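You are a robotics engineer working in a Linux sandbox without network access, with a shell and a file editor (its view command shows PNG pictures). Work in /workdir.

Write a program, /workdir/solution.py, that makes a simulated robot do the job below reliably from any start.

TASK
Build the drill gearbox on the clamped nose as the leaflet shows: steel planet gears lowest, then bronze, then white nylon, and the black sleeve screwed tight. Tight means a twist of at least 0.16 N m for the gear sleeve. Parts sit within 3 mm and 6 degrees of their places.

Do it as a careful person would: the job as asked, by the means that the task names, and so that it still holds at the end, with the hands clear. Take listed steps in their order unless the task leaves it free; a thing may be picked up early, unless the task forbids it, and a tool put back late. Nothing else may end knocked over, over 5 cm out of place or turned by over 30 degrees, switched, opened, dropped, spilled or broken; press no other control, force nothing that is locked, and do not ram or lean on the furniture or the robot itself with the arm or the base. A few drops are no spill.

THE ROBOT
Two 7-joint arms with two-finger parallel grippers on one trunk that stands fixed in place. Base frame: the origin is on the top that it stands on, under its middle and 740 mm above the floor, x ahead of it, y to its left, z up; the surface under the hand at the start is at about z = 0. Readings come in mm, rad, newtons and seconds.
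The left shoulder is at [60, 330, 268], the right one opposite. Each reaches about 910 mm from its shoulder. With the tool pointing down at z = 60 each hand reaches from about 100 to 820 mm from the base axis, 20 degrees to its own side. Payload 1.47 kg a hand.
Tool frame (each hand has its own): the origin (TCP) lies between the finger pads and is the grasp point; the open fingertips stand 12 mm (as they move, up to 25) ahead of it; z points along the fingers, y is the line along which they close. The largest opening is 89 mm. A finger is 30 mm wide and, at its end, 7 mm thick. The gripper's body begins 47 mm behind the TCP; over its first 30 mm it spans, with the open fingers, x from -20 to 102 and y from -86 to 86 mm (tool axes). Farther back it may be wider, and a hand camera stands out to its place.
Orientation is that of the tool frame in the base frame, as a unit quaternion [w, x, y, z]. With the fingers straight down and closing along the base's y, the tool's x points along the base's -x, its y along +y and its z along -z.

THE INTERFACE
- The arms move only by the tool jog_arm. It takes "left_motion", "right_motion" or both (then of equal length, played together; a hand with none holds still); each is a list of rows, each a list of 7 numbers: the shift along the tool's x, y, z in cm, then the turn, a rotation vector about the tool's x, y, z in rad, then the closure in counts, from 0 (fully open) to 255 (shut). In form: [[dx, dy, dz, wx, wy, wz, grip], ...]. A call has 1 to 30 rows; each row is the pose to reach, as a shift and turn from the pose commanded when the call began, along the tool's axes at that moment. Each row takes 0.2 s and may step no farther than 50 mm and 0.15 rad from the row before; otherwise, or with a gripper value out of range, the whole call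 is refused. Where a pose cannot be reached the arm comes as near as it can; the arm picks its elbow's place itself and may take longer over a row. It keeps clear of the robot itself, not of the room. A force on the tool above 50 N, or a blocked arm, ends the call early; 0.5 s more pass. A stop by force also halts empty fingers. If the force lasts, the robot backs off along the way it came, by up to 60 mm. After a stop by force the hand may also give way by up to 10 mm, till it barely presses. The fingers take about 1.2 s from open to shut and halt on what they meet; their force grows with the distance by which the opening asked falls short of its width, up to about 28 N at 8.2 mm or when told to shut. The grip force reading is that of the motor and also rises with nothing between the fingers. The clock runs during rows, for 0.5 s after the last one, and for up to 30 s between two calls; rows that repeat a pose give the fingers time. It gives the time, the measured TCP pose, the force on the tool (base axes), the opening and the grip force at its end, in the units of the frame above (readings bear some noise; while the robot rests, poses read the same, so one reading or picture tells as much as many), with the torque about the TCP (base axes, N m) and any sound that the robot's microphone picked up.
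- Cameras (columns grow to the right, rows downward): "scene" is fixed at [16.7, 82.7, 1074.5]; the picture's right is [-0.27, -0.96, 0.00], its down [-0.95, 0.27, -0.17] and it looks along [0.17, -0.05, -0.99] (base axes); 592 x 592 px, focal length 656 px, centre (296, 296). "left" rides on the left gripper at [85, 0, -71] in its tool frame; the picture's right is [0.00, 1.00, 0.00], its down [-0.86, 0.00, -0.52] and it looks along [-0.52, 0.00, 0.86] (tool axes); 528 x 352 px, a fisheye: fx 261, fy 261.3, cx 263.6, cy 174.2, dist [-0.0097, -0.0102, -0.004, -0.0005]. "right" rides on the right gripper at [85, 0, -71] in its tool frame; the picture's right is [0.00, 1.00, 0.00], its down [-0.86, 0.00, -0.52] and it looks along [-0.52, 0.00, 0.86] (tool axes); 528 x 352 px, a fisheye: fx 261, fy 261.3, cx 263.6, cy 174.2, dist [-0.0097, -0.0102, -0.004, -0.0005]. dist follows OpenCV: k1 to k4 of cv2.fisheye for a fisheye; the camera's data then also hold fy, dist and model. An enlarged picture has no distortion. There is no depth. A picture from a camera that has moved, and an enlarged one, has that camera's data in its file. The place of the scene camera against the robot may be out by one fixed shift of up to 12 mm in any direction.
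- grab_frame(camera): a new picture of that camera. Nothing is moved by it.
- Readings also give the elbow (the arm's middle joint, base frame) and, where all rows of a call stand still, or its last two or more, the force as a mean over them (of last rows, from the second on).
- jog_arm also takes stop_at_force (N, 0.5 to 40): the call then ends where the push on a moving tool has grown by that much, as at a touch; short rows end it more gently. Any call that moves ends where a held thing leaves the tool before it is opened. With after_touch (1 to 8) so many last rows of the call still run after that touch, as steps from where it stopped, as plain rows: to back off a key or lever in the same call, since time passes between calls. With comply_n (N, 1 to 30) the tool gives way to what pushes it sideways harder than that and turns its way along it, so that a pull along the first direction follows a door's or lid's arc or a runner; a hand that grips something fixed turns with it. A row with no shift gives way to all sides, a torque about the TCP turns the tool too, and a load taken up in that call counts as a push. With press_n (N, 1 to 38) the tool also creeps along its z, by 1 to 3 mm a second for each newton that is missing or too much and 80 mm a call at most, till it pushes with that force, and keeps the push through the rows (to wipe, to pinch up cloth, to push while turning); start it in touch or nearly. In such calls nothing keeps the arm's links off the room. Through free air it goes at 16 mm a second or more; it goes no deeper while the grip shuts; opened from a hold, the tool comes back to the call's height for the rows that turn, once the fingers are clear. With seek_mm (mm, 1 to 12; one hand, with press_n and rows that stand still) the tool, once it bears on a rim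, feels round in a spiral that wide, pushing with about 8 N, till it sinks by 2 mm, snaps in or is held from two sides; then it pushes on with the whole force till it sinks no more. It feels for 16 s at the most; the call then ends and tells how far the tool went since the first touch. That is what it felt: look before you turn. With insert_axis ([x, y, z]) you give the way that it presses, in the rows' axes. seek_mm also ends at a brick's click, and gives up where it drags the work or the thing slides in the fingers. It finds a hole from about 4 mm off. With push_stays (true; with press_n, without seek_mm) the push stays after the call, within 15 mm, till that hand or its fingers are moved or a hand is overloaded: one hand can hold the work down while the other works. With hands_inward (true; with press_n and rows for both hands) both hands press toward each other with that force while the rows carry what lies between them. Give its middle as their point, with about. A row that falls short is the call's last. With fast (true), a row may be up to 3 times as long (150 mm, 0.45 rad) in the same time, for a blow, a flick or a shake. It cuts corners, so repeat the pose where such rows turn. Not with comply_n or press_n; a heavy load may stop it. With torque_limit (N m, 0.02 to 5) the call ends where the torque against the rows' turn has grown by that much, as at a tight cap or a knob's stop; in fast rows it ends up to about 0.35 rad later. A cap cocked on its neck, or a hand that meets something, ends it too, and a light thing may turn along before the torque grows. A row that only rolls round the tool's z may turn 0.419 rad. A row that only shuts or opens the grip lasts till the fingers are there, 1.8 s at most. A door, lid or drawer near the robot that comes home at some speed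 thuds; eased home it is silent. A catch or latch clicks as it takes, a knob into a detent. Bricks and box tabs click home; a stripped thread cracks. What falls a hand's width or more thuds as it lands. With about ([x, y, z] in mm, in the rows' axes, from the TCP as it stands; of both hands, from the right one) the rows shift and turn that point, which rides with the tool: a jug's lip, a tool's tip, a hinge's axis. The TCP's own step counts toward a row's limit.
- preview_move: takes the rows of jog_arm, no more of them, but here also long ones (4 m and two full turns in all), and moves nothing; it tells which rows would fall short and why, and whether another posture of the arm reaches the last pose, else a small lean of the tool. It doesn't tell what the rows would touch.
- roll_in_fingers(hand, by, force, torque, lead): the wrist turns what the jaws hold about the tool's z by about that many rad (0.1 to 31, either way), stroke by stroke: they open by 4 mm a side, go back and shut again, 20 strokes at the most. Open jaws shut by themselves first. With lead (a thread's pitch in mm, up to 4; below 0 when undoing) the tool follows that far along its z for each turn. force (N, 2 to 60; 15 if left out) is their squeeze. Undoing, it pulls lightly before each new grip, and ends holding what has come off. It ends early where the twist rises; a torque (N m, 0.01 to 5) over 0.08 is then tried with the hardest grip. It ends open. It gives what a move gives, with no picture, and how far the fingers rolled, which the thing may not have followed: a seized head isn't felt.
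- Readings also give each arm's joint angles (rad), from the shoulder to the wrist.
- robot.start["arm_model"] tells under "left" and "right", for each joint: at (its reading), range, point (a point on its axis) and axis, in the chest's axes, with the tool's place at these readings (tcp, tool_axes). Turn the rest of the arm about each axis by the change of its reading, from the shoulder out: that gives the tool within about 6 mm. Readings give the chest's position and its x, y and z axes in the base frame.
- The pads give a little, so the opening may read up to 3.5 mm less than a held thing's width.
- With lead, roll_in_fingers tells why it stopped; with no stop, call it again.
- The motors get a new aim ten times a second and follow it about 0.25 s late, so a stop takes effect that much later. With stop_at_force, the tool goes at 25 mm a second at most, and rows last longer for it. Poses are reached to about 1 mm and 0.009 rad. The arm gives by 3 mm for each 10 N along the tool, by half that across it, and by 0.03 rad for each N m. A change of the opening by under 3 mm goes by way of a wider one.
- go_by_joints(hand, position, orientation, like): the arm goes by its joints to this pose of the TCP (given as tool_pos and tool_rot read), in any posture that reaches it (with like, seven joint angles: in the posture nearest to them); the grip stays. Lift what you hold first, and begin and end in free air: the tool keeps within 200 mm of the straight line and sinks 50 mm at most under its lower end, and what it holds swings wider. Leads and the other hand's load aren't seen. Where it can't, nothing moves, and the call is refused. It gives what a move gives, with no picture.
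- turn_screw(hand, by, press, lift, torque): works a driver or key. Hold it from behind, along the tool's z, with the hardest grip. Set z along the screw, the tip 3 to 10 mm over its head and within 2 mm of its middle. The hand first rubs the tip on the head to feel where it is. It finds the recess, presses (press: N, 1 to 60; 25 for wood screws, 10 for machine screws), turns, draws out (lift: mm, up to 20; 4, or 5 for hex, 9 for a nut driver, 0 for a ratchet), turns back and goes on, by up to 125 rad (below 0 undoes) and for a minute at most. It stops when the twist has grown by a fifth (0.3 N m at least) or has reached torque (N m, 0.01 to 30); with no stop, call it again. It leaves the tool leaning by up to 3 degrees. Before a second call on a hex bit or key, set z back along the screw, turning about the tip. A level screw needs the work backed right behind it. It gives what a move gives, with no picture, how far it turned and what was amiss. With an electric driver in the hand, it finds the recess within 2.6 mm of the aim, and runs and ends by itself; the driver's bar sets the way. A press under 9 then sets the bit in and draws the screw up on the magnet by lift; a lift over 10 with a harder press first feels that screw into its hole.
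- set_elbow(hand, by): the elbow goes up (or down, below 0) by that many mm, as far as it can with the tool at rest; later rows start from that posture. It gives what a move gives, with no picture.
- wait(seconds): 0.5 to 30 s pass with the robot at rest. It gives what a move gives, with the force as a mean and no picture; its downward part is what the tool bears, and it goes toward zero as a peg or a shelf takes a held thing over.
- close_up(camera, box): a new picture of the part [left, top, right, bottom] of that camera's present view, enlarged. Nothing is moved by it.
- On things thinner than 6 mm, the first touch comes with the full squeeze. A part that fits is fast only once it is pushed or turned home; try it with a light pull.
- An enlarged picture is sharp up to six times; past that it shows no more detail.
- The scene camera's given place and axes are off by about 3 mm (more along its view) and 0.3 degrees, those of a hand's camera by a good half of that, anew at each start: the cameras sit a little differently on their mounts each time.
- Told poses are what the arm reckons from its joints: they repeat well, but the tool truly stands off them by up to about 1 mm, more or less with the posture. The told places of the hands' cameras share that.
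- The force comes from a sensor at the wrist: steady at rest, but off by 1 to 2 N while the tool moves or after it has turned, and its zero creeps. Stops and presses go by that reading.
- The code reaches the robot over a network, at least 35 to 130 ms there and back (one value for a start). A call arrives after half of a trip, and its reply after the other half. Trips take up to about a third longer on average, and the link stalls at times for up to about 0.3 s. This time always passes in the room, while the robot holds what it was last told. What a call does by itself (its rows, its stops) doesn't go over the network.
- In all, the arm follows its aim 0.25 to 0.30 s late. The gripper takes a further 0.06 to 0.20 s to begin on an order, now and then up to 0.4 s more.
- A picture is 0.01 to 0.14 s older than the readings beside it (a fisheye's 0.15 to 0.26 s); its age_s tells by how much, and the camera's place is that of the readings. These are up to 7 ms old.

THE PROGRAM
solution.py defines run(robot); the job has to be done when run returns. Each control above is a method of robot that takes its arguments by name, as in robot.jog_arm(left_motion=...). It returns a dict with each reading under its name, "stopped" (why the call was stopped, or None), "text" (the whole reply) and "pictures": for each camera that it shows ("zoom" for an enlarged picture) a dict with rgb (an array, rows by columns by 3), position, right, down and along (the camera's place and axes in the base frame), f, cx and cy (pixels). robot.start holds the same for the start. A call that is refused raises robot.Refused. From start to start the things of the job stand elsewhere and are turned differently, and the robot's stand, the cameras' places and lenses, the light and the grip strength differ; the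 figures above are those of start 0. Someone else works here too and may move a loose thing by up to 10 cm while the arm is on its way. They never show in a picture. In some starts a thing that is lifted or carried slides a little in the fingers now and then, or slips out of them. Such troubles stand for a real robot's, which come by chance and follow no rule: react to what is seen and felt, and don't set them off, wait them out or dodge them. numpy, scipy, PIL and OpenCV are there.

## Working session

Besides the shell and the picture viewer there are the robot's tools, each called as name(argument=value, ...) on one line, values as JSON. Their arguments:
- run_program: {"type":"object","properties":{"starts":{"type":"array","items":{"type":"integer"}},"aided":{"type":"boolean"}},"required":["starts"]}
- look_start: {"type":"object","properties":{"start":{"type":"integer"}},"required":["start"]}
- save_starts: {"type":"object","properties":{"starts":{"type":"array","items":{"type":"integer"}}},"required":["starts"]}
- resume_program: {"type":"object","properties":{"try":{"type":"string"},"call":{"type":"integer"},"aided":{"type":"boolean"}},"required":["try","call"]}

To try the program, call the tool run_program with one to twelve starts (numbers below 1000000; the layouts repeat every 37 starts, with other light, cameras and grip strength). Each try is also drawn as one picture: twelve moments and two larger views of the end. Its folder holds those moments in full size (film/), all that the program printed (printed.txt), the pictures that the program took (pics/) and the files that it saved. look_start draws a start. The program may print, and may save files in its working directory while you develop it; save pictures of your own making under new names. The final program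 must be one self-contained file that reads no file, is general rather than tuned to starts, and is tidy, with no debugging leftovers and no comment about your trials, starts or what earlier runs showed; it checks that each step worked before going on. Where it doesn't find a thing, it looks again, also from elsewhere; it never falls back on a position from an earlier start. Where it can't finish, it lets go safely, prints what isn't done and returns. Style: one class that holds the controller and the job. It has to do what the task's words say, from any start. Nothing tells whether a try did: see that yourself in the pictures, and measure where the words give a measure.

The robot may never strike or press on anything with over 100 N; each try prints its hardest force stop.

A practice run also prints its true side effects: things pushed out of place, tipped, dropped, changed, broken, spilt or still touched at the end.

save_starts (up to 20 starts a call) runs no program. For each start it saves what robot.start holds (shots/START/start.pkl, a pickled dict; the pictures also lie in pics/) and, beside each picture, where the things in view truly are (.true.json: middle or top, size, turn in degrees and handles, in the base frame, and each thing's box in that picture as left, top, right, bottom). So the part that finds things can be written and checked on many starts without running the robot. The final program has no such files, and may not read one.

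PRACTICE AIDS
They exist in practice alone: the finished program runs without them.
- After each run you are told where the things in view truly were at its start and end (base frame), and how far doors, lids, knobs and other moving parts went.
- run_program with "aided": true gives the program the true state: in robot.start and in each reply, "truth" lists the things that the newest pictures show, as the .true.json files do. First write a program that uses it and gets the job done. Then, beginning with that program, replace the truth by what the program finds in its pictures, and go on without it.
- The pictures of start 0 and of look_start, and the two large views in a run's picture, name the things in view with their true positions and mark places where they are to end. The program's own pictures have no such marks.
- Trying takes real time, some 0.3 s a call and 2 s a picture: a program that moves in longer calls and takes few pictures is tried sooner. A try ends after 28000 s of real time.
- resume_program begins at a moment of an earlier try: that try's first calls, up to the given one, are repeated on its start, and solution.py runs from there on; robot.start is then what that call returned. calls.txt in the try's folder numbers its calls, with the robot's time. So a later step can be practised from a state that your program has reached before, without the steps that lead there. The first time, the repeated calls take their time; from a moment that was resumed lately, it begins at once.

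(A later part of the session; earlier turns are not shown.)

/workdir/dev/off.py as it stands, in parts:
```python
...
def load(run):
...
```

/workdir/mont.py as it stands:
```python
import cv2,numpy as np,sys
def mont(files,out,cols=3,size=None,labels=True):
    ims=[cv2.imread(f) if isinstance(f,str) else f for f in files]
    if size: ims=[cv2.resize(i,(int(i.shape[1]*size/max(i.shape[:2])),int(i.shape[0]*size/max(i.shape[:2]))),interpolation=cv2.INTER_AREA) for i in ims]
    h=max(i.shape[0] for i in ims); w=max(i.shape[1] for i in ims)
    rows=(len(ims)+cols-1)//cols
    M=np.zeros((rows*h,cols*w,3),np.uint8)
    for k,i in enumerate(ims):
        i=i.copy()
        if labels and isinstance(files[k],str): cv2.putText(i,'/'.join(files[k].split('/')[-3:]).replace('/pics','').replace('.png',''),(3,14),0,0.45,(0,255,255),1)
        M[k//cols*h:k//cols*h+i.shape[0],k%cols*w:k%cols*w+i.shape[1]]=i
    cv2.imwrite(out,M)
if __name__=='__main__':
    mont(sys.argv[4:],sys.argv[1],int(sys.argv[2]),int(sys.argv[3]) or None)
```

```bash
cd /workdir && cat src/9_job.py; cat dev/rep.sh; cat dev/trace.py; cat dev/full.py
```

```text
    def freedom(self, skip):
        """For each cell of the bench: how much room a hand has there, but for some things."""
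        taken = ~self.mat
        for level in (5, 30):
            taken |= self.room(BENCH + Z * level, skip, "left") < 1
        free = np.minimum(ndimage.distance_transform_edt(~taken) * CELL, 100)
        return free - np.maximum(np.abs(BENCH[..., 1] - np.mean(self.sides)) + 150 - np.ptp(self.sides) / 2, 0)

    def spots(self, thing, tilts):
        """For each arm, the freest place on the mat to set a thing down, at one of some tilts."""
        free = self.freedom([thing])
        free -= 0.05 * length(BENCH - self.nose.pose[:3, 3]) + np.maximum(60 - length(BENCH - thing.pose[:3, 3]), 0)
        targets = []
        for arm in self.arms.values():
            merit = free - 0.3 * np.maximum(np.abs(length(BENCH - arm.points[0] * [1, 1, 0]) - 330) - 70, 0)
            targets.append(make_target(BENCH.reshape(-1, 3)[merit.argmax()], tilts=sorted({*tilts, *np.negative(tilts)}),
                                       cost=(100 - merit.max()) / 100, skip=[thing]))
        return targets

    def put_down(self, hand, targets):
        """Sets the held thing down on the mat. Where it is left to tip over, it has to be found again."""
        thing = self.load[hand]
        way = self.placement(hand, thing.shape, thing.in_hand, targets)
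        if way is None:
            raise Setback(f"there is no place to set the {thing.kind} down")
        self.travel(hand, moved(way.tool, Z * way.target.hover))
        self.check_load(hand)
        self.move(hand, moved(way.tool, Z * (way.release or -2)), step=3, rest=1, stop_at_force=4)
        self.let_go(hand)
        thing.failures, thing.moves = [], thing.moves + 1
        if min(abs(tilt_of(thing.pose) - tilt_of(poses[0])) for poses in rests(thing.kind)) > 0.15:
            self.forget(thing)

    def set_aside(self, thing):
        """Moves a thing to a free place, nearer to upright if that can be done. Tells whether it could be gripped."""
        lying = [(tilt,) for tilt, _ in RESTS.get(thing.kind, []) if tilt_of(thing.pose) > 2 > tilt > 1][:1]
        for tilts in (TIPS_UPRIGHT.get(thing.kind, (0,)), *lying, (tilt_of(thing.pose),)):
            targets = self.spots(thing, tilts)
            grasp = self.approach(thing, targets)
            if grasp:
                self.pick(thing, grasp)
                self.put_down(grasp.hand, targets)
                return True
        return False

    def best_drag(self, place, skip, free, hand=None):
        """For the ring at a place, maybe in a hand: the straight shift that takes a gear in it most into
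        the open, with how much room it has there. The shift is None where the ring doesn't fit."""
        shifts = on_circle(1, compass(24))[:, None] * np.arange(0, 130, 6)[:, None]
        gaps = self.room(place + shifts + Z * np.arange(3, 43, 12)[:, None, None, None], skip).min(0) - SHAPES["ring"].width / 2
        clear = gaps > np.minimum(gaps[:, :1], 3) - 0.2
        if hand:
            tools = frame(shifts.reshape(-1, 3)) @ self.tool(hand)
            room = self.clearance(hand, tools, gripper(round(self.opening(hand))).coarse, skip)
            clear &= ((room > min(room[0], 3) - 0.2) & solve(self.arms[hand], tools)[1]).reshape(clear.shape)
        cells = np.moveaxis((place + shifts - HOOP_PLAY * unit(shifts) - BENCH[0, 0])[..., :2] / CELL, -1, 0)
        merit = np.where(np.cumprod(clear, 1), np.minimum(ndimage.map_coordinates(free, cells, order=1), 50) - 0.1 * length(shifts), -99)
        return SimpleNamespace(shift=shifts.reshape(-1, 3)[merit.argmax()], merit=merit.max(), gap=gaps[0, 0])

    def draw_out(self, gear):
        """Puts the ring over a gear that the fingers can't get at, and draws it into the open. Tells whether that could be done."""
        if gear.kind != "gear" or not self.loose("ring") or gear.pose[2, 3] > 3:
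            return False
        ring = self.loose("ring")[0]
        gear.pose, free, targets = frame(apply(gear.pose, gear.shape.middle) * [1, 1, 0]), self.freedom([gear, ring]), []
        for offset in np.vstack([on_circle(HOOP_PLAY, compass(24)), on_circle(0.7 * HOOP_PLAY, compass(12)), 0 * Z]):
            drag = self.best_drag(apply(gear.pose, offset), [gear, ring], free)
            if drag.gap > -0.5 and drag.merit > 10:
                cost = 0.3 * max(3 - drag.gap, 0) + length(offset) / 40 - drag.merit / 50 + 1
                targets.append(make_target(apply(gear.pose, offset), cost=cost, skip=[gear, ring], releases=[1.5],
                                           hover=50, base=gear, local=offset, landmarks=apply(gear.pose, gear.shape.skin)))
        targets = sorted(targets, key=lambda target: target.cost)[:6]
        grasp = targets and self.approach(ring, targets)
        if not grasp:
            return False
        self.pick(ring, grasp)
        place = apply(gear.pose, self.insert(grasp.hand, targets).local)
        self.check_load(grasp.hand)
        shift = self.best_drag(place, [gear], free, grasp.hand).shift
        self.move(grasp.hand, moved(self.commanded[grasp.hand], shift), step=6, stop_at_force=8)
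        gear.pose, gear.failures = frame((self.tool(grasp.hand) @ ring.in_hand)[:3, 3] * [1, 1, 0] - HOOP_PLAY * unit(shift)), []
        self.move(grasp.hand, moved(self.commanded[grasp.hand], Z * 30 - 3 * unit(shift)), step=6)
        self.put_down(grasp.hand, self.spots(ring, (0,)))
        return True

    def make_way(self, thing):
        """Moves a thing that can't be gripped for its seat, or else the nearest loose thing that can be moved.
        Where none can, they are all made out anew."""
        points = apply(thing.pose, thing.shape.skin)
        gaps = [(distance(other.shape, other.pose, points).min(), other) for other in self.loose()
                if other is not thing and other.kind != "washer"]
        near = [other for gap, other in sorted(gaps, key=lambda pair: pair[0] - pair[1].shape.size) if gap < 60]
        if not (self.set_aside(thing) or self.draw_out(thing) or any(self.set_aside(other) for other in near)):
            if not thing.failures:
                self.bearing += 2.4
                view = self.look(apply(thing.pose, thing.shape.middle), 100, 260, 0.45, bearing=self.bearing)
                if view:
                    for other in [thing, *near]:
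                        self.forget(other)
                    self.examine([view])
                raise Setback(f"the {thing.kind} can't be reached")
            thing.failures = []

    # ------------------------------------------------------------ the job

    def seat_of(self, thing, target):
        """The pose in which a part comes to rest in a seat."""
        return frame(apply(target.base.pose, target.local) + Z * THREAD * (thing.kind == "sleeve"))

    def settle(self, thing, seats, play):
        """Notes a part as seated if it lies in one of some seats, but for some play. Tells whether it does."""
        for target in seats:
            seat, pose = self.seat_of(thing, target), thing.pose
            if length(apply(pose - seat, thing.shape.middle)) < play and tilt_of(pose) < 0.07:
                thing.pose, thing.base = moved(pose, Z * (seat - pose)[2, 3], leaning(pose, frame())), target.base
        return thing.base is not None

    def seated(self, hand, thing, target):
        """Looks whether a part that was let go sits in its seat, if need be also from another side."""
        seat = self.seat_of(thing, target)
        points = np.vstack([apply(seat, thing.shape.skin), target.landmarks])
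        middle = (points.min(0) + points.max(0)) / 2
        radius = length(points - middle).max() + 4
        seen = self.find_at_seat(self.picture(hand, middle, radius), thing, target)
        if thing.base is None:
            self.bearing += 2.4
            view = self.look(middle, radius, 190, 0.45, bearing=self.bearing)
            seen = self.find_at_seat(view, thing, target) if view else seen
        if not seen:
            self.forget(thing)
        return thing.base is not None

    def find_at_seat(self, view, thing, target):
        """Notes where a view shows a part, in its seat or above it. Tells whether it is made out."""
        shape, seat = WASHER_HOLE if thing.kind == "washer" else thing.shape, self.seat_of(thing, target)
        blockers = self.blockers(seat[:3, 3], [thing, self.clamp])
        sway = 0.003 if thing.kind == "washer" else 0.02
        pose, support = locate(view, shape, [seat], spread(4, 0.7), [3, 3, 0.1, sway, sway, 0.3], blockers)
        if thing.kind == "gear":
            thing.pose, thing.base = seat, target.base
            self.sight(view, target.base, [])
        LOG('VERIFY', thing.kind, P6(pose), 'seat', P6(self.seat_of(thing, target)), 'off %.2f' % length(apply(pose - self.seat_of(thing, target), shape.middle)), '%.2f' % support)
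        thing.pose, thing.base = pose, None
        if support > SEEN and self.settle(thing, [target], 1.5):
            return True
        higher = frame(np.outer(np.arange(0, shape.entry + 6, 2), Z)) @ seat
        pose, _ = best_match(view, looks(shape, seat)[1], higher, spread(3, 1), 0.7, [*blockers, (view.hand, view.tool)])
        thing.pose, support = locate(view, shape, [pose], spread(12, 1), [3, 3, 3, 7 * sway, 7 * sway, 0.3], blockers)
        LOG('NOT SEATED?', P6(thing.pose), '%.2f' % support)
        if support > SEEN:
            self.settle(thing, [target], 2)
        return support > SEEN

    def base_for(self, kind):
        """The seated part that the next one goes onto."""
        stack = [self.nose, *(thing for thing in self.things if thing.base is not None)]
        under = {"gear": ("spindle", "carrier"), "carrier": ("spindle", "carrier"), "washer": ("ring",), "motor": ("ring",)}
        return [thing for thing in stack if thing.kind in under.get(kind, ("nose",))][-1]

    def fit(self, kind, metal):
        """One try at seating a part. Tells whether it sits."""
        self.search(kind)
        seats = self.seats(kind, self.base_for(kind))
        things = sorted(self.loose(kind, metal), key=lambda thing: tilt_of(thing.pose).round(1) + len(thing.failures) - thing.pose[2, 3] / 10)
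        if not things:
            raise Setback(f"no {kind} is to be found")
        for thing in things:
            grasp = self.approach(thing, seats)
            if not among(thing, self.loose(kind, metal)):
                return False
            if self.settle(thing, seats, 2):
                return True
            if grasp:
                self.pick(thing, grasp)
                target = self.insert(grasp.hand, seats)
                self.let_go(grasp.hand)
                return self.seated(grasp.hand, thing, target)
        self.make_way(things[0])
        return False

    def recover(self):
        """Frees the hands after a setback: what is still held goes down on the mat, what fell has to be found."""
        for hand, thing in self.load.items():
            if thing and self.holds(hand, thing.shape):
                self.put_down(hand, self.spots(thing, (0, tilt_of(thing.pose))))
            elif thing:
                self.load[hand] = None
                self.traces.append((self.traces[-1] + self.tool(hand)[:3, 3]) / 2)
                self.traces.append(self.tool(hand)[:3, 3])

    def persist(self, action, *arguments):
        """Repeats an action till it tells that it is done."""
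        for _ in range(12):
            try:
                self.recover()
                if action(*arguments):
                    return
            except Setback as setback:
                print(f"Trying again: {setback}.")
                LOG('SETBACK', setback)
        raise Setback("too many tries failed")

    def tighten(self):
        """One try at screwing the sleeve down. Tells whether it is tight."""
        sleeve, motor = (next(thing for thing in self.things if thing.kind == kind) for kind in ("sleeve", "motor"))
        shape = sleeve.shape
        level = sleeve.pose[2, 3] + shape.solids[1].top + fingertip(shape.width) - 7
        tools = frame([*sleeve.pose[:2, 3], level]) @ spin(Z, compass(24)) @ spin(X, np.pi)
        choices = []
        for hand in HANDS:
            joints, reached = solve(self.arms[hand], tools)
            costs = self.effort(hand, joints) + np.abs(joints[:, 6] + 0.8) + np.abs(joints[:, 3] - 2.2)
            choices += [(costs[k], hand, k) for k in np.flatnonzero(reached)]
        _, hand, k = min(choices)
        self.travel(hand, moved(tools[k], Z * 30), shape.width + 10)
        view = self.picture(hand, apply(sleeve.pose, shape.middle), shape.size + 6)
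        pose, support = locate(view, shape, [sleeve.pose], spread(3, 0.7), [2, 2, 0.1, 0.01, 0.01, 0.3], [(motor.shape, motor.pose)])
        goal = moved(tools[k], (pose - sleeve.pose)[:3, 3] * [1, 1, 0] * (support > SEEN))
        if self.move(hand, goal, step=5, stop_at_force=8):
            self.move(hand, moved(goal, Z * 30))
            raise Setback("the fingers don't pass over the sleeve")
        rolled, tight = 0, False
        while rolled < 45 and not tight:
            reply = self.call("roll_in_fingers", hand=hand, by=24, force=15, torque=TIGHT, lead=1.5)
            LOG(reply["text"].split("chest axes")[1].split("\n")[1:])
            rolled += 24
            tight = "rose to the torque" in reply["text"]
        self.start_anew(hand)
        self.grip(hand, shape.width + 14)
        self.move(hand, moved(self.tool(hand), Z * 45), step=15, rest=3)
        view = self.picture(hand, apply(sleeve.pose, shape.middle), shape.size + 6)
        home = moved(sleeve.pose, Z * (self.seats("sleeve", self.nose)[0].place - sleeve.pose[:3, 3])[2])
        pose, support = locate(view, shape, [home], spread(3, 0.7), [0.3, 0.3, 4, 0.01, 0.01, 0.3], [(motor.shape, motor.pose)])
        LOG('TIGHT', tight, P6(pose), '%.2f' % support)
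        return tight and (support < SEEN or (pose - home)[2, 3] < 2)

    def withdraw(self, hand):
        """Parks a hand. What it still holds is first lowered till it rests, and let go."""
        if self.load[hand]:
            self.move(hand, moved(self.tool(hand), -Z * self.tool(hand)[2, 3]), step=4, stop_at_force=4)
            self.let_go(hand)
        self.park(hand)

    def build(self):
        """Does the job, or as much of it as can be done, and leaves the hands empty and clear."""
        try:
            self.survey()
            while self.steps:
                self.persist(self.fit, *self.steps[0])
                self.steps.pop(0)
            self.persist(self.tighten)
            print("The gearbox is built and its sleeve is tight.")
        except Setback as setback:
            left = [" ".join(filter(None, step[::-1])) for step in self.steps] + ["tightening the sleeve"]
            print(f"Not done ({setback}): {', '.join(left)}.")
        for action in (self.recover, *(partial(self.withdraw, hand) for hand in HANDS)):
            try:
                action()
            except Setback as setback:
                print(f"The hands aren't clear: {setback}.")


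def run(robot):
    GearboxBuilder(robot).build()
#!/bin/bash
# rep.sh RUN : one-line-per-event digest
for d in /workdir/runs/$1*; do echo "== $d"; grep -v '^  #' $d/log.txt | grep -E "${2:-WALL|MISSING|SETBACK|NOT SEATED|TIGHT|STEP|Error}" | cut -c1-${3:-150}; tail -5 $d/printed.txt | cut -c1-250; done

# ================= development tracing (not part of the final program)
import time as _time, pickle as _pickle
np.set_printoptions(precision=2, suppress=True, linewidth=200)
_log = None
def LOG(*a):
    global _log
    if _log is None: _log = open('log.txt', 'w'); print('WALL', _time.strftime('%T'), file=_log)
    print(*a, file=_log); _log.flush()
def P6(T):
    if T is None: return 'None'
    return '[%.1f %.1f %.1f|tilt %.1f yaw %.0f]' % (*T[:3, 3], np.degrees(tilt_of(T)), np.degrees(np.arctan2(T[1, 0], T[0, 0])))
_call = GearboxBuilder.call
_T0 = _time.time(); _N = [0]; _spent = {}
def _traced(self, control, **k):
    t = _time.time(); r = _call(self, control, **k); _N[0] += 1; dt = _time.time() - t
    _spent[control] = _spent.get(control, 0) + dt
    if 'truth' in r: self.truth = r['truth']
    if control in ('close_up', 'grab_frame'): return r
    h = k.get('hand') or ('left' if 'left_motion' in k else 'right')
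    extra = [l for l in r['text'].split('\n') if not l.startswith(('left_', 'right_', 'clock', 'chest', 'head pan')) and 'joints allow' not in l]
    extra = [l.replace('the force on the tool changed by as much as was asked', 'TOUCH').replace("; the commanded pose now lies on the row's line, as far along as the tool got", '').replace('; the commanded pose is now the measured one', '').replace('every row is in reach', 'ok').replace('(right hand)', '').replace('(left hand)', '') for l in extra]
    rr = self.readings
    LOG('  #%d %s %s n%d %.1fs' % (_N[0], control[:4], h[0], len(k.get(h + '_motion', [])), dt), P6(self.tool(h) @ spin(X, np.pi)), 'F', rr[h + '_wrist_force'], 'Tz', rr[h + '_wrist_torque'][2], 'w', rr[h + '_gripper_width'], rr[h + '_finger_force'], 'q3 %.2f q6 %.2f' % (rr[h + '_joint angles'][2], rr[h + '_joint angles'][5]), extra or '')
    return r
GearboxBuilder.call = _traced
_picture = GearboxBuilder.picture
def _saved(self, hand, point, radius):
    v = _picture(self, hand, point, radius); v.n = _N[0]
    _pickle.dump(dict(eye=v.eye, axes=v.axes, f=v.f, centre=v.centre, tool=v.tool, width=self.opening(hand), hand=hand, links=v.links, point=point, truth=getattr(self, 'truth', None)), open('v%03d.pkl' % _N[0], 'wb'))
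    return v
GearboxBuilder.picture = _saved
KIND = {'output spindle': 'spindle', 'planet carrier': 'carrier', 'ring gear': 'ring', 'thrust washer': 'washer', 'drill motor': 'motor', 'gear sleeve': 'sleeve'}


def dump(b, name):
    _pickle.dump({k: v for k, v in b.__dict__.items() if k not in ('robot', 'readings', 'arms', 'truth')} | {'readings': {k: v for k, v in b.readings.items() if k.startswith(('left_', 'right_', 'clock'))}}, open(name + '.pkl', 'wb')); LOG('DUMP', name, _N[0])
_persist = GearboxBuilder.persist
def _persisting(self, action, *a):
    dump(self, 's%02d' % (16 - len(self.steps))); t = _time.time(); LOG('STEP', a, [np.average(np.array(g.shades)[:, :2], 0, np.array(g.shades)[:, 2]).round(2).tolist() if g.shades else None for g in self.loose('gear')] if len(self.steps) == 15 else '')
    try: return _persist(self, action, *a)
    finally: LOG('took %.0f total %.0f clock %.0f' % (_time.time() - t, _time.time() - _T0, self.readings['clock']), {k: round(v) for k, v in _spent.items()})
GearboxBuilder.persist = _persisting
_examine = GearboxBuilder.examine
def _examining(self, *a, **k):
    _examine(self, *a, **k)
    LOG('MISSING', self.missing(), 'total %.0f' % (_time.time() - _T0), 'mount', *self.mount.values(), 'offset', self.offset['left'])
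GearboxBuilder.examine = _examining
_plan = GearboxBuilder.plan
def _planning(self, thing, targets, *a):
    t = _time.time(); g = _plan(self, thing, targets, *a)
    LOG('plan', thing.kind, P6(thing.pose), '%.1fs' % (_time.time() - t), g and (g.hand, 'cost %.2f' % g.cost, P6(g.tool @ spin(X, np.pi)), g.opening))
    return g
GearboxBuilder.plan = _planning
def restore(b, path):
    d = _pickle.load(open(path, 'rb')); d.pop('readings', 0); b.__dict__.update(d)
    for t in b.things + [t for t in b.load.values() if t]: t.shape = SHAPES.get(t.kind, t.shape)
def resumed(robot, path):
    first = _pickle.load(open('/workdir/shots/%d/start.pkl' % (int(path.split('start')[1].split('/')[0]) % 37), 'rb'))
    now = robot.wait(seconds=0.5)
    robot.start = {**first, **{k: v for k, v in now.items() if k.startswith(('left_', 'right_', 'clock'))}}
    b = GearboxBuilder(robot); restore(b, '/workdir/runs/' + path + '.pkl'); b.survey = lambda: None
    for h in HANDS:
        if not hasattr(b.doubt.get(h), 'shape') or not alike(b.commanded[h], b.tool(h), 2, .02): b.start_anew(h)
    return b
```

```bash
cd /workdir && cat src/3_arm.py; sed -n 1,110p src/8_survey.py
```

```text
# ---------------------------------------------------------------- arm kinematics

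ELBOW_UP = np.array([0, 0, 0, 2.2, 0, 0.8, 0])
ROWS_A_RAD = np.array([12, 12, 5, 11, 7, 9, 8])
JOINTS_FROM = np.array([-2.6, -1.7, -3, 0.6, -2.2, 0.25, -2.8])
JOINTS_TO = np.array([2.6, 1.9, 3, 3.1, 2.2, 2.7, 2.8])


def arm_model(start, hand):
    """An arm's joints in the base frame."""
    told = start["arm_model"][hand]
    chest = frame(start["chest position"], turn_of(np.transpose(start["chest axes"])))
    tool = frame(told["tcp"], turn_of(np.transpose(told["tool_axes"])))
    return SimpleNamespace(at=np.array(told["at"]), limits=np.array(told["range"]), tool=chest @ tool,
                           points=apply(chest, np.array(told["point"])),
                           axes=unit(np.array(told["axis"]) @ chest[:3, :3].T))


def forward(arm, joints):
    """For rows of joint angles: the tool's poses, and the joints' places and axes."""
    pose, places, axes = np.tile(np.eye(4), (len(joints), 1, 1)), [], []
    for point, axis, angle in zip(arm.points, arm.axes, (joints - arm.at).T):
        places.append(pose[:, :3, :3] @ point + pose[:, :3, 3])
        axes.append(pose[:, :3, :3] @ axis)
        pose = pose @ frame(point, np.outer(angle, axis)) @ frame(-point)
    return pose @ arm.tool, np.stack(places, 1), np.stack(axes, 1)


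def solve(arm, poses, seed=None):
    """Elbow-up joint angles for tool poses, and whether each lies well inside the joints' limits."""
    poses = np.reshape(poses, (-1, 4, 4))
    joints = np.zeros((len(poses), 7)) + (ELBOW_UP if seed is None else seed)
    if seed is None:
        wrist = poses[:, :3, 3] - 240 * poses[:, :3, 2] - arm.points[0]
        joints[:, 0] = arm.axes[0, 2] * np.arctan2(wrist[:, 1], wrist[:, 0])
        rest = inverse(forward(arm, joints)[0]) @ poses
        joints[:, 6] = np.arctan2(rest[:, 1, 0] - rest[:, 0, 1], rest[:, 0, 0] + rest[:, 1, 1])
    for _ in range(14):
        tool, places, axes = forward(arm, joints)
        error = np.hstack([(poses - tool)[:, :3, 3] / 300, turn_of(poses @ inverse(tool))])
        if np.abs(error).max() < 1e-4:
            break
        slopes = np.concatenate([np.cross(axes, tool[:, None, :3, 3] - places) / 300, axes], -1)
        slopes[:, 2] = 0
        step = slopes @ np.linalg.solve(slopes.transpose(0, 2, 1) @ slopes + 1e-3 * np.eye(6), error[..., None])
        joints += step[..., 0] / np.maximum(1, np.abs(step).max(1) / 0.4)
    if seed is None:
        joints[:, 6] = wrap(joints[:, 6])
    inside = (joints > np.maximum(arm.limits[:, 0], JOINTS_FROM)) & (joints < np.minimum(arm.limits[:, 1], JOINTS_TO))
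    return joints, (length(error) < 3e-3) & inside.all(1)


def limbs(arm, joints):
    """For rows of joint angles: the middles of balls that fill the arm from shoulder to wrist."""
    tool, places, axes = forward(arm, joints)
    shoulder = places[:, [1]] + axes[:, [1]] * np.array([[-40], [40]])
    chain = np.concatenate([shoulder, places[:, [1, 2, 3, 4, 6]], (tool[:, :3, 3] - 200 * tool[:, :3, 2])[:, None]], 1)
    share = np.linspace(0, 1, 6)[:, None]
    return (chain[:, :-1, None] + np.diff(chain, axis=1)[:, :, None] * share).reshape(len(joints), -1, 3)


def glide(corners, step):
    """Rows of joint angles along straight lines through corners, about so many rows of a move apart."""
    return np.vstack([np.linspace(a, b, int(length((b - a) * ROWS_A_RAD) / step) + 2) for a, b in zip(corners, corners[1:])])


def stations(arm, ends, postures):
    """Joint angles through which a way between two poses may lead: round about both, and high up."""
    found = []
    for pose, posture in zip(ends, postures):
        ways = unit(np.vstack([Z, -pose[:3, 2], Z - pose[:3, 2], on_circle(1, compass(8)) + 0.1 * Z, on_circle(1, compass(8)) + 1.2 * Z]))
        shifts = np.vstack([ways * 45, ways * 110, ways[:3] * 180, ways[:3] * 260])
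        joints, reached = solve(arm, frame(shifts) @ pose, posture)
        found.append(joints[reached])
    first, last = postures
    for share, (reach, height) in product((0, 0.5, 1), ((260, 60), (400, 60), (330, 180))):
        swing = (first + (last - first) * share)[0] * arm.axes[0, 2]
        aloft = solve(arm, frame(arm.points[0] + on_circle(reach, swing) + Z * height) @ spin(X, np.pi))[0][0]
        found.append([[*aloft[:6], roll] for roll in np.linspace(first[6], last[6], 3)])
    return np.vstack(found)


def shortest_way(nodes, free):
    """The corners of a short way from the first of some rows of joint angles to the second, or None.
    Links are checked as they are needed; those that pass near a blocked one become dearer."""
    nodes = np.vstack([nodes[:2], nodes[2:][free(nodes[2:])]])
    spans = cdist(nodes * ROWS_A_RAD, nodes * ROWS_A_RAD)
    costs, passed = spans + 1, set()
    for end in (0, 1):
        heading = unit((nodes - nodes[end]) * ROWS_A_RAD) / ROWS_A_RAD
        blocked = ~free(nodes[end] + heading * 0.5) | ~free(nodes[end] + heading * np.minimum(spans[:, [end]], 2))
        costs[end, blocked] = costs[blocked, end] = np.inf
    for _ in range(300):
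        before = dijkstra(costs, indices=1, return_predecessors=True)[1]
        if before[0] < 0:
            break
        way = [0]
        while way[-1] != 1:
            way.append(before[way[-1]])
        for link in (link for link in zip(way, way[1:]) if link not in passed):
            lines = (glide(nodes[list(link)], step) for step in (2.5, 0.4))
            blocked = next(filter(len, (line[~free(line)] for line in lines)), None)
            if blocked is not None:
                apart = length((nodes - blocked[len(blocked) // 2]) * ROWS_A_RAD)
                costs += 2 * np.exp(spans - apart - apart[:, None])
                costs[link] = costs[link[::-1]] = np.inf
                break
            passed.add(link)
        else:
            return nodes[way]
    return None


def parking(arm):
    """The tool's pose while an arm waits, out on its own side."""
    shoulder = arm.points[0]
    return frame(shoulder + Z * 60) @ spin(Z, np.sign(shoulder[1]) * 0.95) @ frame(X * 390) @ spin(X, np.pi)


def other_than(hand):
    return HANDS[hand == "left"]


    # ------------------------------------------------------------ surveying the bench

    def sweep(self, wanted, closely, bearing=None):
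        """Pictures of the wanted cells of the bench: wide ones from above, or close and slanting ones."""
        radius, slant, least = (95, 0.5, 6) if closely else (190, 0, 40)
        wanted, views = wanted.copy(), []
        for spot in cover(wanted, 0.76 * radius, least):
            if (wanted & (length(BENCH - spot) < 0.76 * radius)).sum() >= least:
                view = self.look(spot + Z * 6, radius, 400 + 60 * slant, slant, bearing=bearing)
                if view:
                    views.append(view)
                    near = wanted & (length(BENCH - spot) < 0.8 * radius)
                    wanted[near] = ~self.shows(view, BENCH[near] + Z * 6, self.things)
        return views

    def open_bench(self):
        """The cells of the bench on which a part may lie."""
        cells = (np.abs(BENCH[..., 0] - 220) < 290) & (np.abs(BENCH[..., 1]) < 576)
        cells[cells] = self.room(BENCH[cells] + Z * 5, self.things) > 4
        return cells

    def chart(self, views):
        """Maps of the bench from views: where it was seen, its colour against the mat's, and where it has sharp edges."""
        cells = BENCH + Z * 6
        offset, colour = np.full(cells.shape[:2], np.inf), np.zeros(cells.shape, np.float32)
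        busy = np.zeros(cells.shape[:2], bool)
        for view in views:
            seen = self.shows(view, cells, [thing for thing in self.things if thing.kind != "block"])
            pixels = project(view, cells[seen])
            scale = scale_at(view, cells[seen].mean(0))
            rgb = pick_pixels(cv2.GaussianBlur(view.rgb, (0, 0), 1.5 * scale), pixels)
            mat = rgb[rgb.argmax(1) == 1, 1]
            busy[seen] |= busy_at(view, cells[seen])
            nearer = length(cells[seen] - view.eye) < offset[seen]
            colour[seen] = np.where(nearer[:, None], rgb / (np.median(mat) if len(mat) else 110), colour[seen])
            offset[seen] = np.minimum(offset[seen], length(cells[seen] - view.eye))
        return offset < np.inf, colour, busy

    def add(self, kind, pose):
        thing = SimpleNamespace(kind=kind, shape=SHAPES[kind], pose=pose, base=None, failures=[], shades=[], moves=0)
        self.things.append(thing)
        if kind in COUNTS:
            self.sides = [min(self.sides[0], pose[1, 3] - 190), max(self.sides[1], pose[1, 3] + 190)]
        return thing

    def find_furniture(self, views):
        """Finds the mat, the leaflets and the tray by their colours. Returns the pose of the wooden block's middle."""
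        seen, colour, _ = self.chart(views)
        red, green, blue = np.moveaxis(colour, -1, 0)
        self.mat = pad(hull_of_largest(pad(seen & (green > 1.04 * red) & (green > 1.04 * blue), -1)), -3)

        def votes(mask):
            return np.float32(seen * (2 * mask - 1))

        card = ndimage.binary_closing(colour.min(-1) > 1.35, iterations=4)
        for score, pose in rectangles(votes(card), (0, 32), (-212, 212), (24, 0, 24), 0.6):
            if score > 0.35:
                self.add("leaflet", pose @ spin(Y, 0.61))
        for score, pose in rectangles(votes(red > 1.5 * green), (-88, 88), (-52, 52), (12, 12, 12), np.pi / 2)[:1]:
            if score > 0.42:
                self.add("tray", pose)
                self.mat &= (BENCH[..., 1] - pose[1, 3]) * (BENCH[self.mat, 1].mean() - pose[1, 3]) > 0
        return rectangles(votes(wooden(colour) & self.mat), (-109, 109), (-69, 69), (12, 12, 12), np.pi / 2)[0][1]

    def unexplained(self, views):
        """The cells of the mat where views show something that isn't known."""
        return ndimage.binary_opening(self.chart(views)[2], np.ones((3, 3))) & self.mat & self.open_bench()

    def patches(self, view):
        """The patches of a view that show something unknown, each as points in line with its pixels."""
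        middle = along_rays(view, view.eye + np.append((np.array(view.rgb.shape[:2]) / 2 - view.centre) / view.f, 1) @ view.axes, 20)
        grid = middle + spread(1.7 * len(view.rgb) / 2 / scale_at(view, middle), 2)
        grid = grid.reshape(round(len(grid) ** 0.5), -1, 3)
        busy = busy_at(view, grid)
        busy[busy] = self.shows(view, grid[busy], self.things, 2.5)
        busy = ndimage.binary_fill_holes(pad(pad(ndimage.binary_opening(busy, np.ones((2, 2))), 11), -10))
        busy = ndimage.binary_opening(busy, np.ones((4, 4)))
        labels, count = ndimage.label(busy)
        return [grid[labels == k + 1] for k in range(count)]

    def rest(self, view, shape, pose):
        """A pose moved along the line of sight till the shape rests on the bench or on something low."""
        points, middle = apply(pose, shape.skin), apply(pose, shape.middle)
        bottom = points[:, 2].min()
        levels = np.linspace(26.4, 0, 54)
        shifts = along_rays(view, middle, middle[2] - bottom + levels) - middle
        feet = points[points[:, 2] < bottom + 1.5].mean(0) * [1, 1, 0] + Z * bottom + shifts
        borne = levels == 0
        for other, place in self.blockers(middle):
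            if other.low and other is not shape:
                borne |= distance(other, place, feet) < 0.25
        return moved(pose, shifts[borne.argmax()])

    def sightings(self, view, kinds, ways):
        """Things of these kinds that a view may show: for each the share of its edges seen, kind, pose and view."""
        found = []
        for patch, kind in product(self.patches(view), kinds):
            shape, blockers = SHAPES[kind], self.blockers(patch.mean(0))
            if len(patch) < shape.size ** 2 / 8:
                continue
            for poses in rests(kind)[:ways if kind in self.missing() else min(ways, 2)]:
                look = looks(shape, poses[0])[1]
                places = along_rays(view, patch, apply(poses[0], shape.middle)[2]) * [1, 1, 0]
                middle = places.mean(0)
                scores = np.array([scan(view, look, frame(middle) @ pose, places - middle, 1) for pose in poses])
                for _ in range(4 if kind == "gear" else 2):
                    which, where = np.unravel_index(scores.argmax(), scores.shape)
                    if scores[which, where] < 0.42:
                        break
                    scores[:, length(places - places[where]) < shape.size] = 0
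```

```bash
cd /workdir && grep -n "force\|SETBACK" runs/044_start14/log.txt | cut -c1-330 | head -12; grep -n "" runs/044_start14/log.txt | sed -n 1,30p | cut -c1-200
```

```text
205:  #182 jog_ l n30 2.4s [484.0 479.7 283.4|tilt 5.8 yaw 56] F [3.7, -4.4, 0.2] Tz 0.0 w 30.4 1.3 q3 -0.66 q6 1.16 ['stops so far: 1, the hardest at 64 N', 'stopped in row 28 : the force on the tool passed its limit at 64 N (the readings are from after the stop)']
206:SETBACK the hand was stopped on its way (stopped in row 28 (left hand): the force on the tool passed its limit at 64 N (the readings are from after the stop); the commanded pose is now the measured one)
209:  #184 jog_ l n11 0.5s [480.0 485.8 282.2|tilt 5.9 yaw 54] F [4.7, -1.4, -0.6] Tz 0.05 w 43.8 1.5 q3 -0.67 q6 1.15 ['stops so far: 2, the hardest at 67 N', 'stopped in row 3 : the force on the tool passed its limit at 67 N (the readings are from after the stop)']
210:SETBACK the hand was stopped on its way (stopped in row 3 (left hand): the force on the tool passed its limit at 67 N (the readings are from after the stop); the commanded pose is now the measured one)
213:  #186 jog_ l n11 0.5s [479.9 488.3 281.5|tilt 6.3 yaw 52] F [5.8, -1.9, -0.5] Tz 0.08 w 47.6 1.2 q3 -0.66 q6 1.15 ['stops so far: 3, the hardest at 76 N', 'stopped in row 3 : the force on the tool passed its limit at 76 N (the readings are from after the stop)']
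214:SETBACK the hand was stopped on its way (stopped in row 3 (left hand): the force on the tool passed its limit at 76 N (the readings are from after the stop); the commanded pose is now the measured one)
217:  #188 jog_ l n11 0.5s [480.3 488.7 281.3|tilt 6.8 yaw 50] F [3.7, -3.4, 0.9] Tz 0.01 w 47.6 0.9 q3 -0.66 q6 1.14 ['stops so far: 4, the hardest at 76 N', 'stopped in row 3 : the force on the tool passed its limit at 54 N (the readings are from after the stop)']
218:SETBACK the hand was stopped on its way (stopped in row 3 (left hand): the force on the tool passed its limit at 54 N (the readings are from after the stop); the commanded pose is now the measured one)
292:SETBACK the fingers didn't close on the gear
299:SETBACK the gear isn't where it was
423:SETBACK the ring doesn't go in
503:  #394 jog_ l n30 2.3s [472.0 469.1 283.3|tilt 9.6 yaw 43] F [-1.7, -2.2, 0.0] Tz 0.0 w 28.0 0.1 q3 -1.00 q6 1.27 ['stops so far: 5, the hardest at 76 N', 'stopped in row 27 : the force on the tool passed its limit at 56 N (the readings are from after the stop)']
1:WALL 07:58:24
2:  #1 prev l n18 0.2s [462.0 26.1 364.8|tilt 0.0 yaw 180] F [0.0, 0.0, 0.0] Tz 0.0 w 88.9 0.1 q3 0.24 q6 1.51 ['ok']
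3:  #2 jog_ l n30 2.6s [372.2 593.5 336.2|tilt 0.9 yaw 18] F [5.8, 3.5, 3.7] Tz 0.0 w 88.9 0.0 q3 -0.34 q6 1.41 
4:  #3 jog_ l n9 1.2s [286.5 647.7 328.0|tilt 0.2 yaw 54] F [5.4, 3.1, 3.4] Tz -0.01 w 88.9 0.1 q3 -0.40 q6 1.39 
5:  #4 prev r n20 0.1s [389.0 -484.5 318.3|tilt 0.0 yaw 180] F [0.1, 0.0, -0.3] Tz 0.0 w 88.9 0.0 q3 0.48 q6 1.39 ['ok']
6:  #5 jog_ r n23 2.0s [286.6 -647.0 328.1|tilt 0.1 yaw -55] F [-0.2, -0.9, 0.2] Tz -0.03 w 88.9 0.2 q3 -0.12 q6 1.38 
7:  #6 prev r n9 0.5s [286.6 -647.0 328.1|tilt 0.1 yaw -55] F [-0.2, -0.9, 0.2] Tz -0.03 w 88.9 0.2 q3 -0.12 q6 1.38 ['ok']
8:  #7 jog_ r n12 1.2s [84.2 -458.3 319.7|tilt 2.0 yaw -75] F [-0.4, -0.8, 0.1] Tz -0.03 w 88.9 0.1 q3 -0.12 q6 1.83 
9:  #9 prev r n10 0.1s [84.2 -458.3 319.7|tilt 2.0 yaw -75] F [-0.4, -0.8, 0.1] Tz -0.03 w 88.9 0.1 q3 -0.12 q6 1.83 ['ok']
10:  #10 jog_ r n13 1.3s [303.2 -411.3 314.7|tilt 15.3 yaw -15] F [0.1, -1.8, -0.1] Tz 0.03 w 88.9 0.0 q3 0.11 q6 1.30 
11:  #12 prev r n28 0.2s [303.2 -411.3 314.7|tilt 15.3 yaw -15] F [0.1, -1.8, -0.1] Tz 0.03 w 88.9 0.0 q3 0.11 q6 1.30 ['ok']
12:  #13 jog_ r n30 2.4s [136.2 -153.0 314.9|tilt 15.4 yaw 165] F [0.1, -0.1, -0.2] Tz -0.01 w 88.9 0.0 q3 0.04 q6 1.70 
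13:  #14 jog_ r n1 0.5s [136.3 -153.0 314.9|tilt 15.4 yaw 165] F [0.1, 0.0, -0.2] Tz 0.0 w 88.9 0.0 q3 0.04 q6 1.70 
14:  #16 prev r n8 0.2s [136.3 -153.0 314.9|tilt 15.4 yaw 165] F [0.1, 0.0, -0.2] Tz 0.0 w 88.9 0.0 q3 0.04 q6 1.70 ['ok']
15:  #17 jog_ r n11 1.0s [408.6 -180.4 314.3|tilt 15.4 yaw 135] F [-0.1, -0.6, 0.2] Tz -0.03 w 88.9 0.1 q3 -0.26 q6 1.47 
16:  #19 prev r n29 0.2s [408.6 -180.4 314.3|tilt 15.4 yaw 135] F [-0.1, -0.6, 0.2] Tz -0.03 w 88.9 0.1 q3 -0.26 q6 1.47 ['ok']
17:  #20 jog_ r n30 2.5s [286.5 -647.2 328.1|tilt 0.2 yaw -55] F [-0.6, -1.1, -0.2] Tz -0.04 w 88.9 0.1 q3 -0.50 q6 1.40 
18:  #21 jog_ r n2 0.5s [286.8 -647.3 328.6|tilt 0.3 yaw -55] F [-0.4, -1.2, 0.0] Tz -0.03 w 88.9 0.1 q3 -0.50 q6 1.40 
19:  #22 prev l n18 0.2s [286.5 647.7 328.0|tilt 0.2 yaw 54] F [5.2, 3.3, 3.4] Tz -0.01 w 88.9 0.1 q3 -0.40 q6 1.39 ['ok']
20:  #23 jog_ l n30 2.5s [214.4 178.8 323.4|tilt 13.9 yaw -143] F [1.8, 1.6, 0.8] Tz 0.02 w 88.9 0.0 q3 -0.08 q6 1.67 
21:  #24 jog_ l n9 1.1s [139.0 156.1 315.7|tilt 15.6 yaw -180] F [0.5, 0.7, 0.0] Tz 0.02 w 88.9 0.1 q3 -0.04 q6 1.72 
22:  #26 prev l n8 0.1s [139.0 156.1 315.7|tilt 15.6 yaw -180] F [0.5, 0.7, 0.0] Tz 0.02 w 88.9 0.1 q3 -0.04 q6 1.72 ['ok']
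23:  #27 jog_ l n11 1.0s [408.6 200.6 314.3|tilt 15.6 yaw -135] F [2.5, 2.0, 1.5] Tz -0.02 w 88.9 0.1 q3 -0.38 q6 1.48 
24:  #29 prev l n18 0.2s [408.6 200.6 314.3|tilt 15.6 yaw -135] F [2.5, 2.0, 1.5] Tz -0.02 w 88.9 0.1 q3 -0.38 q6 1.48 ['ok']
25:  #30 jog_ l n21 1.7s [32.0 480.5 315.3|tilt 15.3 yaw -45] F [5.8, 3.5, 3.5] Tz -0.25 w 88.9 0.2 q3 -0.58 q6 1.98 
26:  #32 prev l n9 0.2s [32.0 480.5 315.3|tilt 15.3 yaw -45] F [5.8, 3.5, 3.5] Tz -0.25 w 88.9 0.2 q3 -0.58 q6 1.98 ['ok']
27:  #33 jog_ l n12 1.2s [332.5 490.6 314.9|tilt 15.5 yaw -60] F [5.5, 3.2, 3.4] Tz -0.26 w 88.9 0.1 q3 -0.42 q6 1.40 
28:  #35 prev l n25 1.1s [332.5 490.6 314.9|tilt 15.5 yaw -60] F [5.5, 3.2, 3.4] Tz -0.26 w 88.9 0.1 q3 -0.42 q6 1.40 ['ok']
29:  #36 jog_ l n28 2.5s [281.5 -218.0 128.9|tilt 15.7 yaw 180] F [0.0, 0.6, 0.3] Tz 0.02 w 88.9 0.0 q3 0.39 q6 1.17 
30:  #38 prev l n16 0.3s [281.5 -218.0 128.9|tilt 15.7 yaw 180] F [0.0, 0.6, 0.3] Tz 0.02 w 88.9 0.0 q3 0.39 q6 1.17 ['ok']
```

```bash
cd /workdir && sed -n 195,225p runs/044_start14/log.txt | cut -c1-200; ls runs/044_start14 runs/044_start14/film | grep -v pkl
```

```text
  #177 jog_ l n1 0.7s [216.8 -232.4 98.1|tilt 15.5 yaw 76] F [0.1, 0.2, 0.1] Tz 0.0 w 16.4 0.1 q3 0.01 q6 0.53 
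  #178 jog_ l n1 0.5s [216.8 -232.4 98.2|tilt 15.5 yaw 76] F [0.1, 0.1, -0.1] Tz 0.01 w 20.3 0.0 q3 0.01 q6 0.53 
  #179 jog_ l n6 0.7s [216.8 -232.8 125.5|tilt 15.5 yaw 76] F [-0.1, 0.1, -0.1] Tz 0.01 w 20.6 0.1 q3 0.00 q6 0.59 
sight spindle [220.4 -219.8 22.6|tilt 0.1 yaw 15] 0.84
VERIFY gear [217.1 -232.7 67.0|tilt 0.1 yaw 10] seat [217.0 -232.7 67.0|tilt 0.0 yaw 0] off 0.10 0.86
took 40 total 314 clock 348 {'preview_move': 26, 'jog_arm': 110, 'close_up': 31}
DUMP s04 180
STEP ('carrier', None) 
plan carrier [362.0 -445.1 12.0|tilt 0.6 yaw 87] 2.0s ('right', 'cost 0.79', '[362.2 -444.9 44.5|tilt 15.5 yaw -105]', 47.0)
  #181 prev l n17 0.8s [216.8 -232.8 125.5|tilt 15.5 yaw 76] F [-0.1, 0.1, -0.1] Tz 0.01 w 20.6 0.1 q3 0.00 q6 0.59 ['ok']
  #182 jog_ l n30 2.4s [484.0 479.7 283.4|tilt 5.8 yaw 56] F [3.7, -4.4, 0.2] Tz 0.0 w 30.4 1.3 q3 -0.66 q6 1.16 ['stops so far: 1, the hardest at 64 N', 'stopped in row 28 : the force on the tool pas
SETBACK the hand was stopped on its way (stopped in row 28 (left hand): the force on the tool passed its limit at 64 N (the readings are from after the stop); the commanded pose is now the measured on
plan carrier [362.0 -445.1 12.0|tilt 0.6 yaw 87] 3.2s ('right', 'cost 0.82', '[361.7 -445.8 44.5|tilt 14.6 yaw 45]', 47.0)
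  #183 prev l n8 0.6s [484.0 479.7 283.4|tilt 5.8 yaw 56] F [3.7, -4.4, 0.2] Tz 0.0 w 30.4 1.3 q3 -0.66 q6 1.16 ['ok']
  #184 jog_ l n11 0.5s [480.0 485.8 282.2|tilt 5.9 yaw 54] F [4.7, -1.4, -0.6] Tz 0.05 w 43.8 1.5 q3 -0.67 q6 1.15 ['stops so far: 2, the hardest at 67 N', 'stopped in row 3 : the force on the tool pa
SETBACK the hand was stopped on its way (stopped in row 3 (left hand): the force on the tool passed its limit at 67 N (the readings are from after the stop); the commanded pose is now the measured one
plan carrier [104.7 -423.1 0.1|tilt 0.6 yaw 57] 0.6s ('right', 'cost 1.62', '[107.4 -427.6 31.9|tilt 30.6 yaw -60]', 47.0)
  #185 prev l n8 0.3s [480.0 485.8 282.2|tilt 5.9 yaw 54] F [4.7, -1.4, -0.6] Tz 0.05 w 43.8 1.5 q3 -0.67 q6 1.15 ['ok']
  #186 jog_ l n11 0.5s [479.9 488.3 281.5|tilt 6.3 yaw 52] F [5.8, -1.9, -0.5] Tz 0.08 w 47.6 1.2 q3 -0.66 q6 1.15 ['stops so far: 3, the hardest at 76 N', 'stopped in row 3 : the force on the tool pa
SETBACK the hand was stopped on its way (stopped in row 3 (left hand): the force on the tool passed its limit at 76 N (the readings are from after the stop); the commanded pose is now the measured one
plan carrier [362.0 -445.1 12.0|tilt 0.6 yaw 87] 2.3s ('right', 'cost 0.81', '[361.8 -445.8 44.5|tilt 14.5 yaw 60]', 47.0)
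  #187 prev l n8 0.6s [479.9 488.3 281.5|tilt 6.3 yaw 52] F [5.8, -1.9, -0.5] Tz 0.08 w 47.6 1.2 q3 -0.66 q6 1.15 ['ok']
  #188 jog_ l n11 0.5s [480.3 488.7 281.3|tilt 6.8 yaw 50] F [3.7, -3.4, 0.9] Tz 0.01 w 47.6 0.9 q3 -0.66 q6 1.14 ['stops so far: 4, the hardest at 76 N', 'stopped in row 3 : the force on the tool pas
SETBACK the hand was stopped on its way (stopped in row 3 (left hand): the force on the tool passed its limit at 54 N (the readings are from after the stop); the commanded pose is now the measured one
plan carrier [104.7 -423.1 0.1|tilt 0.6 yaw 57] 0.3s None
plan carrier [362.0 -445.1 12.0|tilt 0.6 yaw 87] 1.7s ('right', 'cost 0.82', '[361.9 -445.9 44.5|tilt 14.5 yaw 75]', 47.0)
  #189 prev l n8 0.7s [480.3 488.7 281.3|tilt 6.8 yaw 50] F [3.7, -3.4, 0.9] Tz 0.01 w 47.6 0.9 q3 -0.66 q6 1.14 ['ok']
  #190 jog_ l n11 1.3s [285.3 649.1 329.7|tilt 0.3 yaw 54] F [0.9, -0.2, 0.3] Tz 0.01 w 20.3 0.0 q3 -0.80 q6 1.45 ['stops so far: 4, the hardest at 76 N']
  #191 jog_ l n3 0.5s [286.0 648.3 328.6|tilt 0.3 yaw 54] F [0.9, -0.2, 0.3] Tz 0.01 w 20.3 0.1 q3 -0.80 q6 1.45 ['stops so far: 4, the hardest at 76 N']
  #192 prev r n20 0.1s [287.9 -646.6 327.1|tilt 0.3 yaw -54] F [-0.8, -1.3, 0.3] Tz -0.03 w 88.9 0.1 q3 -0.40 q6 1.39 ['ok']
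  #193 jog_ r n23 1.9s [364.1 -433.8 107.7|tilt 14.4 yaw 75] F [-0.5, -1.2, 0.2] Tz -0.01 w 47.6 0.0 q3 -0.21 q6 0.78 ['stops so far: 4, the hardest at 76 N']
runs/044_start14:
calls.txt
film
film.png
log.txt
pics
printed.txt
solution.py

runs/044_start14/film:
00_0s.png
01_48s.png
02_84s.png
03_124s.png
04_191s.png
05_275s.png
06_444s.png
07_630s.png
08_833s.png
09_981s.png
10_1149s.png
11_1352s.png
```

View /workdir/runs/044_start14/film.png

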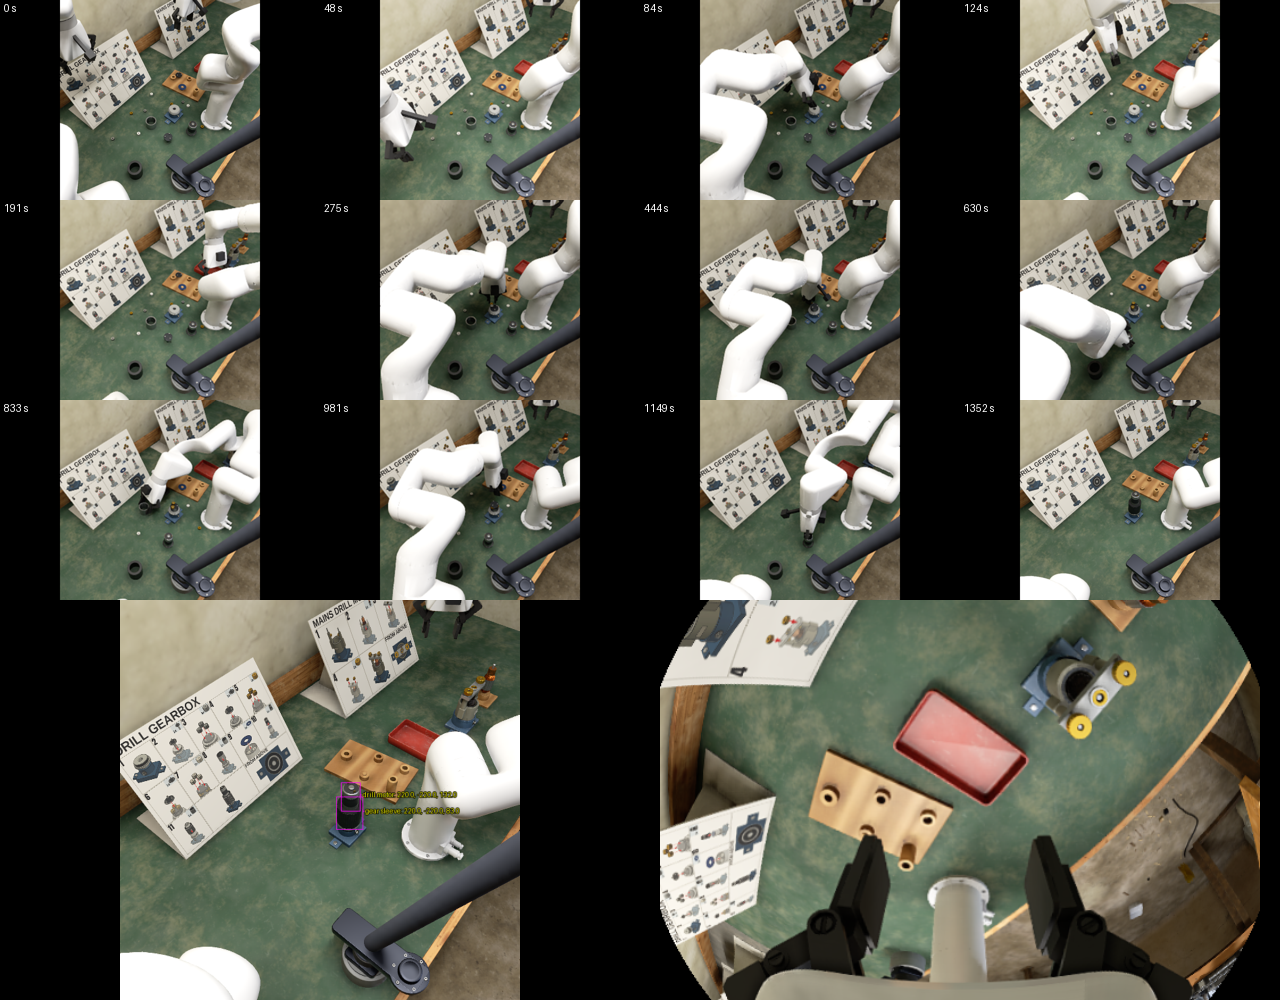

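```bash
cd /workdir && ls shots/14 shots/14/pics; python3 mont.py /tmp/o.png 3 500 shots/14/pics/000_scene.png shots/14/pics/000_left.png shots/14/pics/000_right.png runs/044_start14/pics/$(ls runs/044_start14/pics | grep png | sed -n 9p) runs/044_start14/pics/$(ls runs/044_start14/pics | grep png | sed -n 10p) runs/044_start14/pics/$(ls runs/044_start14/pics | grep png | sed -n 11p); ls runs/044_start14/pics | head -30; python3 -c "
import json
for c in ('scene','left','right'):
    d=json.load(open('shots/14/pics/000_%s.true.json'%c))
    print(c,[ (t.get('name'),t.get('middle') or t.get('top')) for t in (d if isinstance(d,list) else d.get('things',[]))][:40])
"
```

```text
shots/14:
pics
start.pkl

shots/14/pics:
000_left.json
000_left.png
000_left.true.json
000_right.json
000_right.png
000_right.true.json
000_scene.json
000_scene.png
000_scene.true.json
000_left.json
000_left.png
000_right.json
000_right.png
000_scene.json
000_scene.png
010_zoom.json
010_zoom.png
014_zoom.json
014_zoom.png
019_zoom.json
019_zoom.png
022_zoom.json
022_zoom.png
031_zoom.json
031_zoom.png
035_zoom.json
035_zoom.png
039_zoom.json
039_zoom.png
042_zoom.json
042_zoom.png
047_zoom.json
047_zoom.png
051_zoom.json
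051_zoom.png
055_zoom.json
055_zoom.png
063_zoom.json
063_zoom.png
scene [('output spindle', None), ('steel planet gear', None), ('steel planet gear', None), ('steel planet gear', None), ('planet carrier', None), ('bronze planet gear', None), ('bronze planet gear', None), ('bronze planet gear', None), ('planet carrier', None), ('nylon planet gear', None), ('nylon planet gear', None), ('nylon planet gear', None), ('ring gear', None), ('thrust washer', None), ('drill motor', None), ('gear sleeve', None)]
left [('output spindle', None), ('steel planet gear', None), ('steel planet gear', None), ('steel planet gear', None), ('planet carrier', None), ('bronze planet gear', None), ('bronze planet gear', None), ('bronze planet gear', None), ('planet carrier', None), ('nylon planet gear', None), ('nylon planet gear', None), ('nylon planet gear', None), ('ring gear', None), ('thrust washer', None), ('drill motor', None), ('gear sleeve', None)]
right [('output spindle', None), ('steel planet gear', None), ('steel planet gear', None), ('steel planet gear', None), ('planet carrier', None), ('bronze planet gear', None), ('bronze planet gear', None), ('bronze planet gear', None), ('planet carrier', None), ('nylon planet gear', None), ('nylon planet gear', None), ('nylon planet gear', None), ('ring gear', None), ('thrust washer', None), ('drill motor', None), ('gear sleeve', None)]
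```

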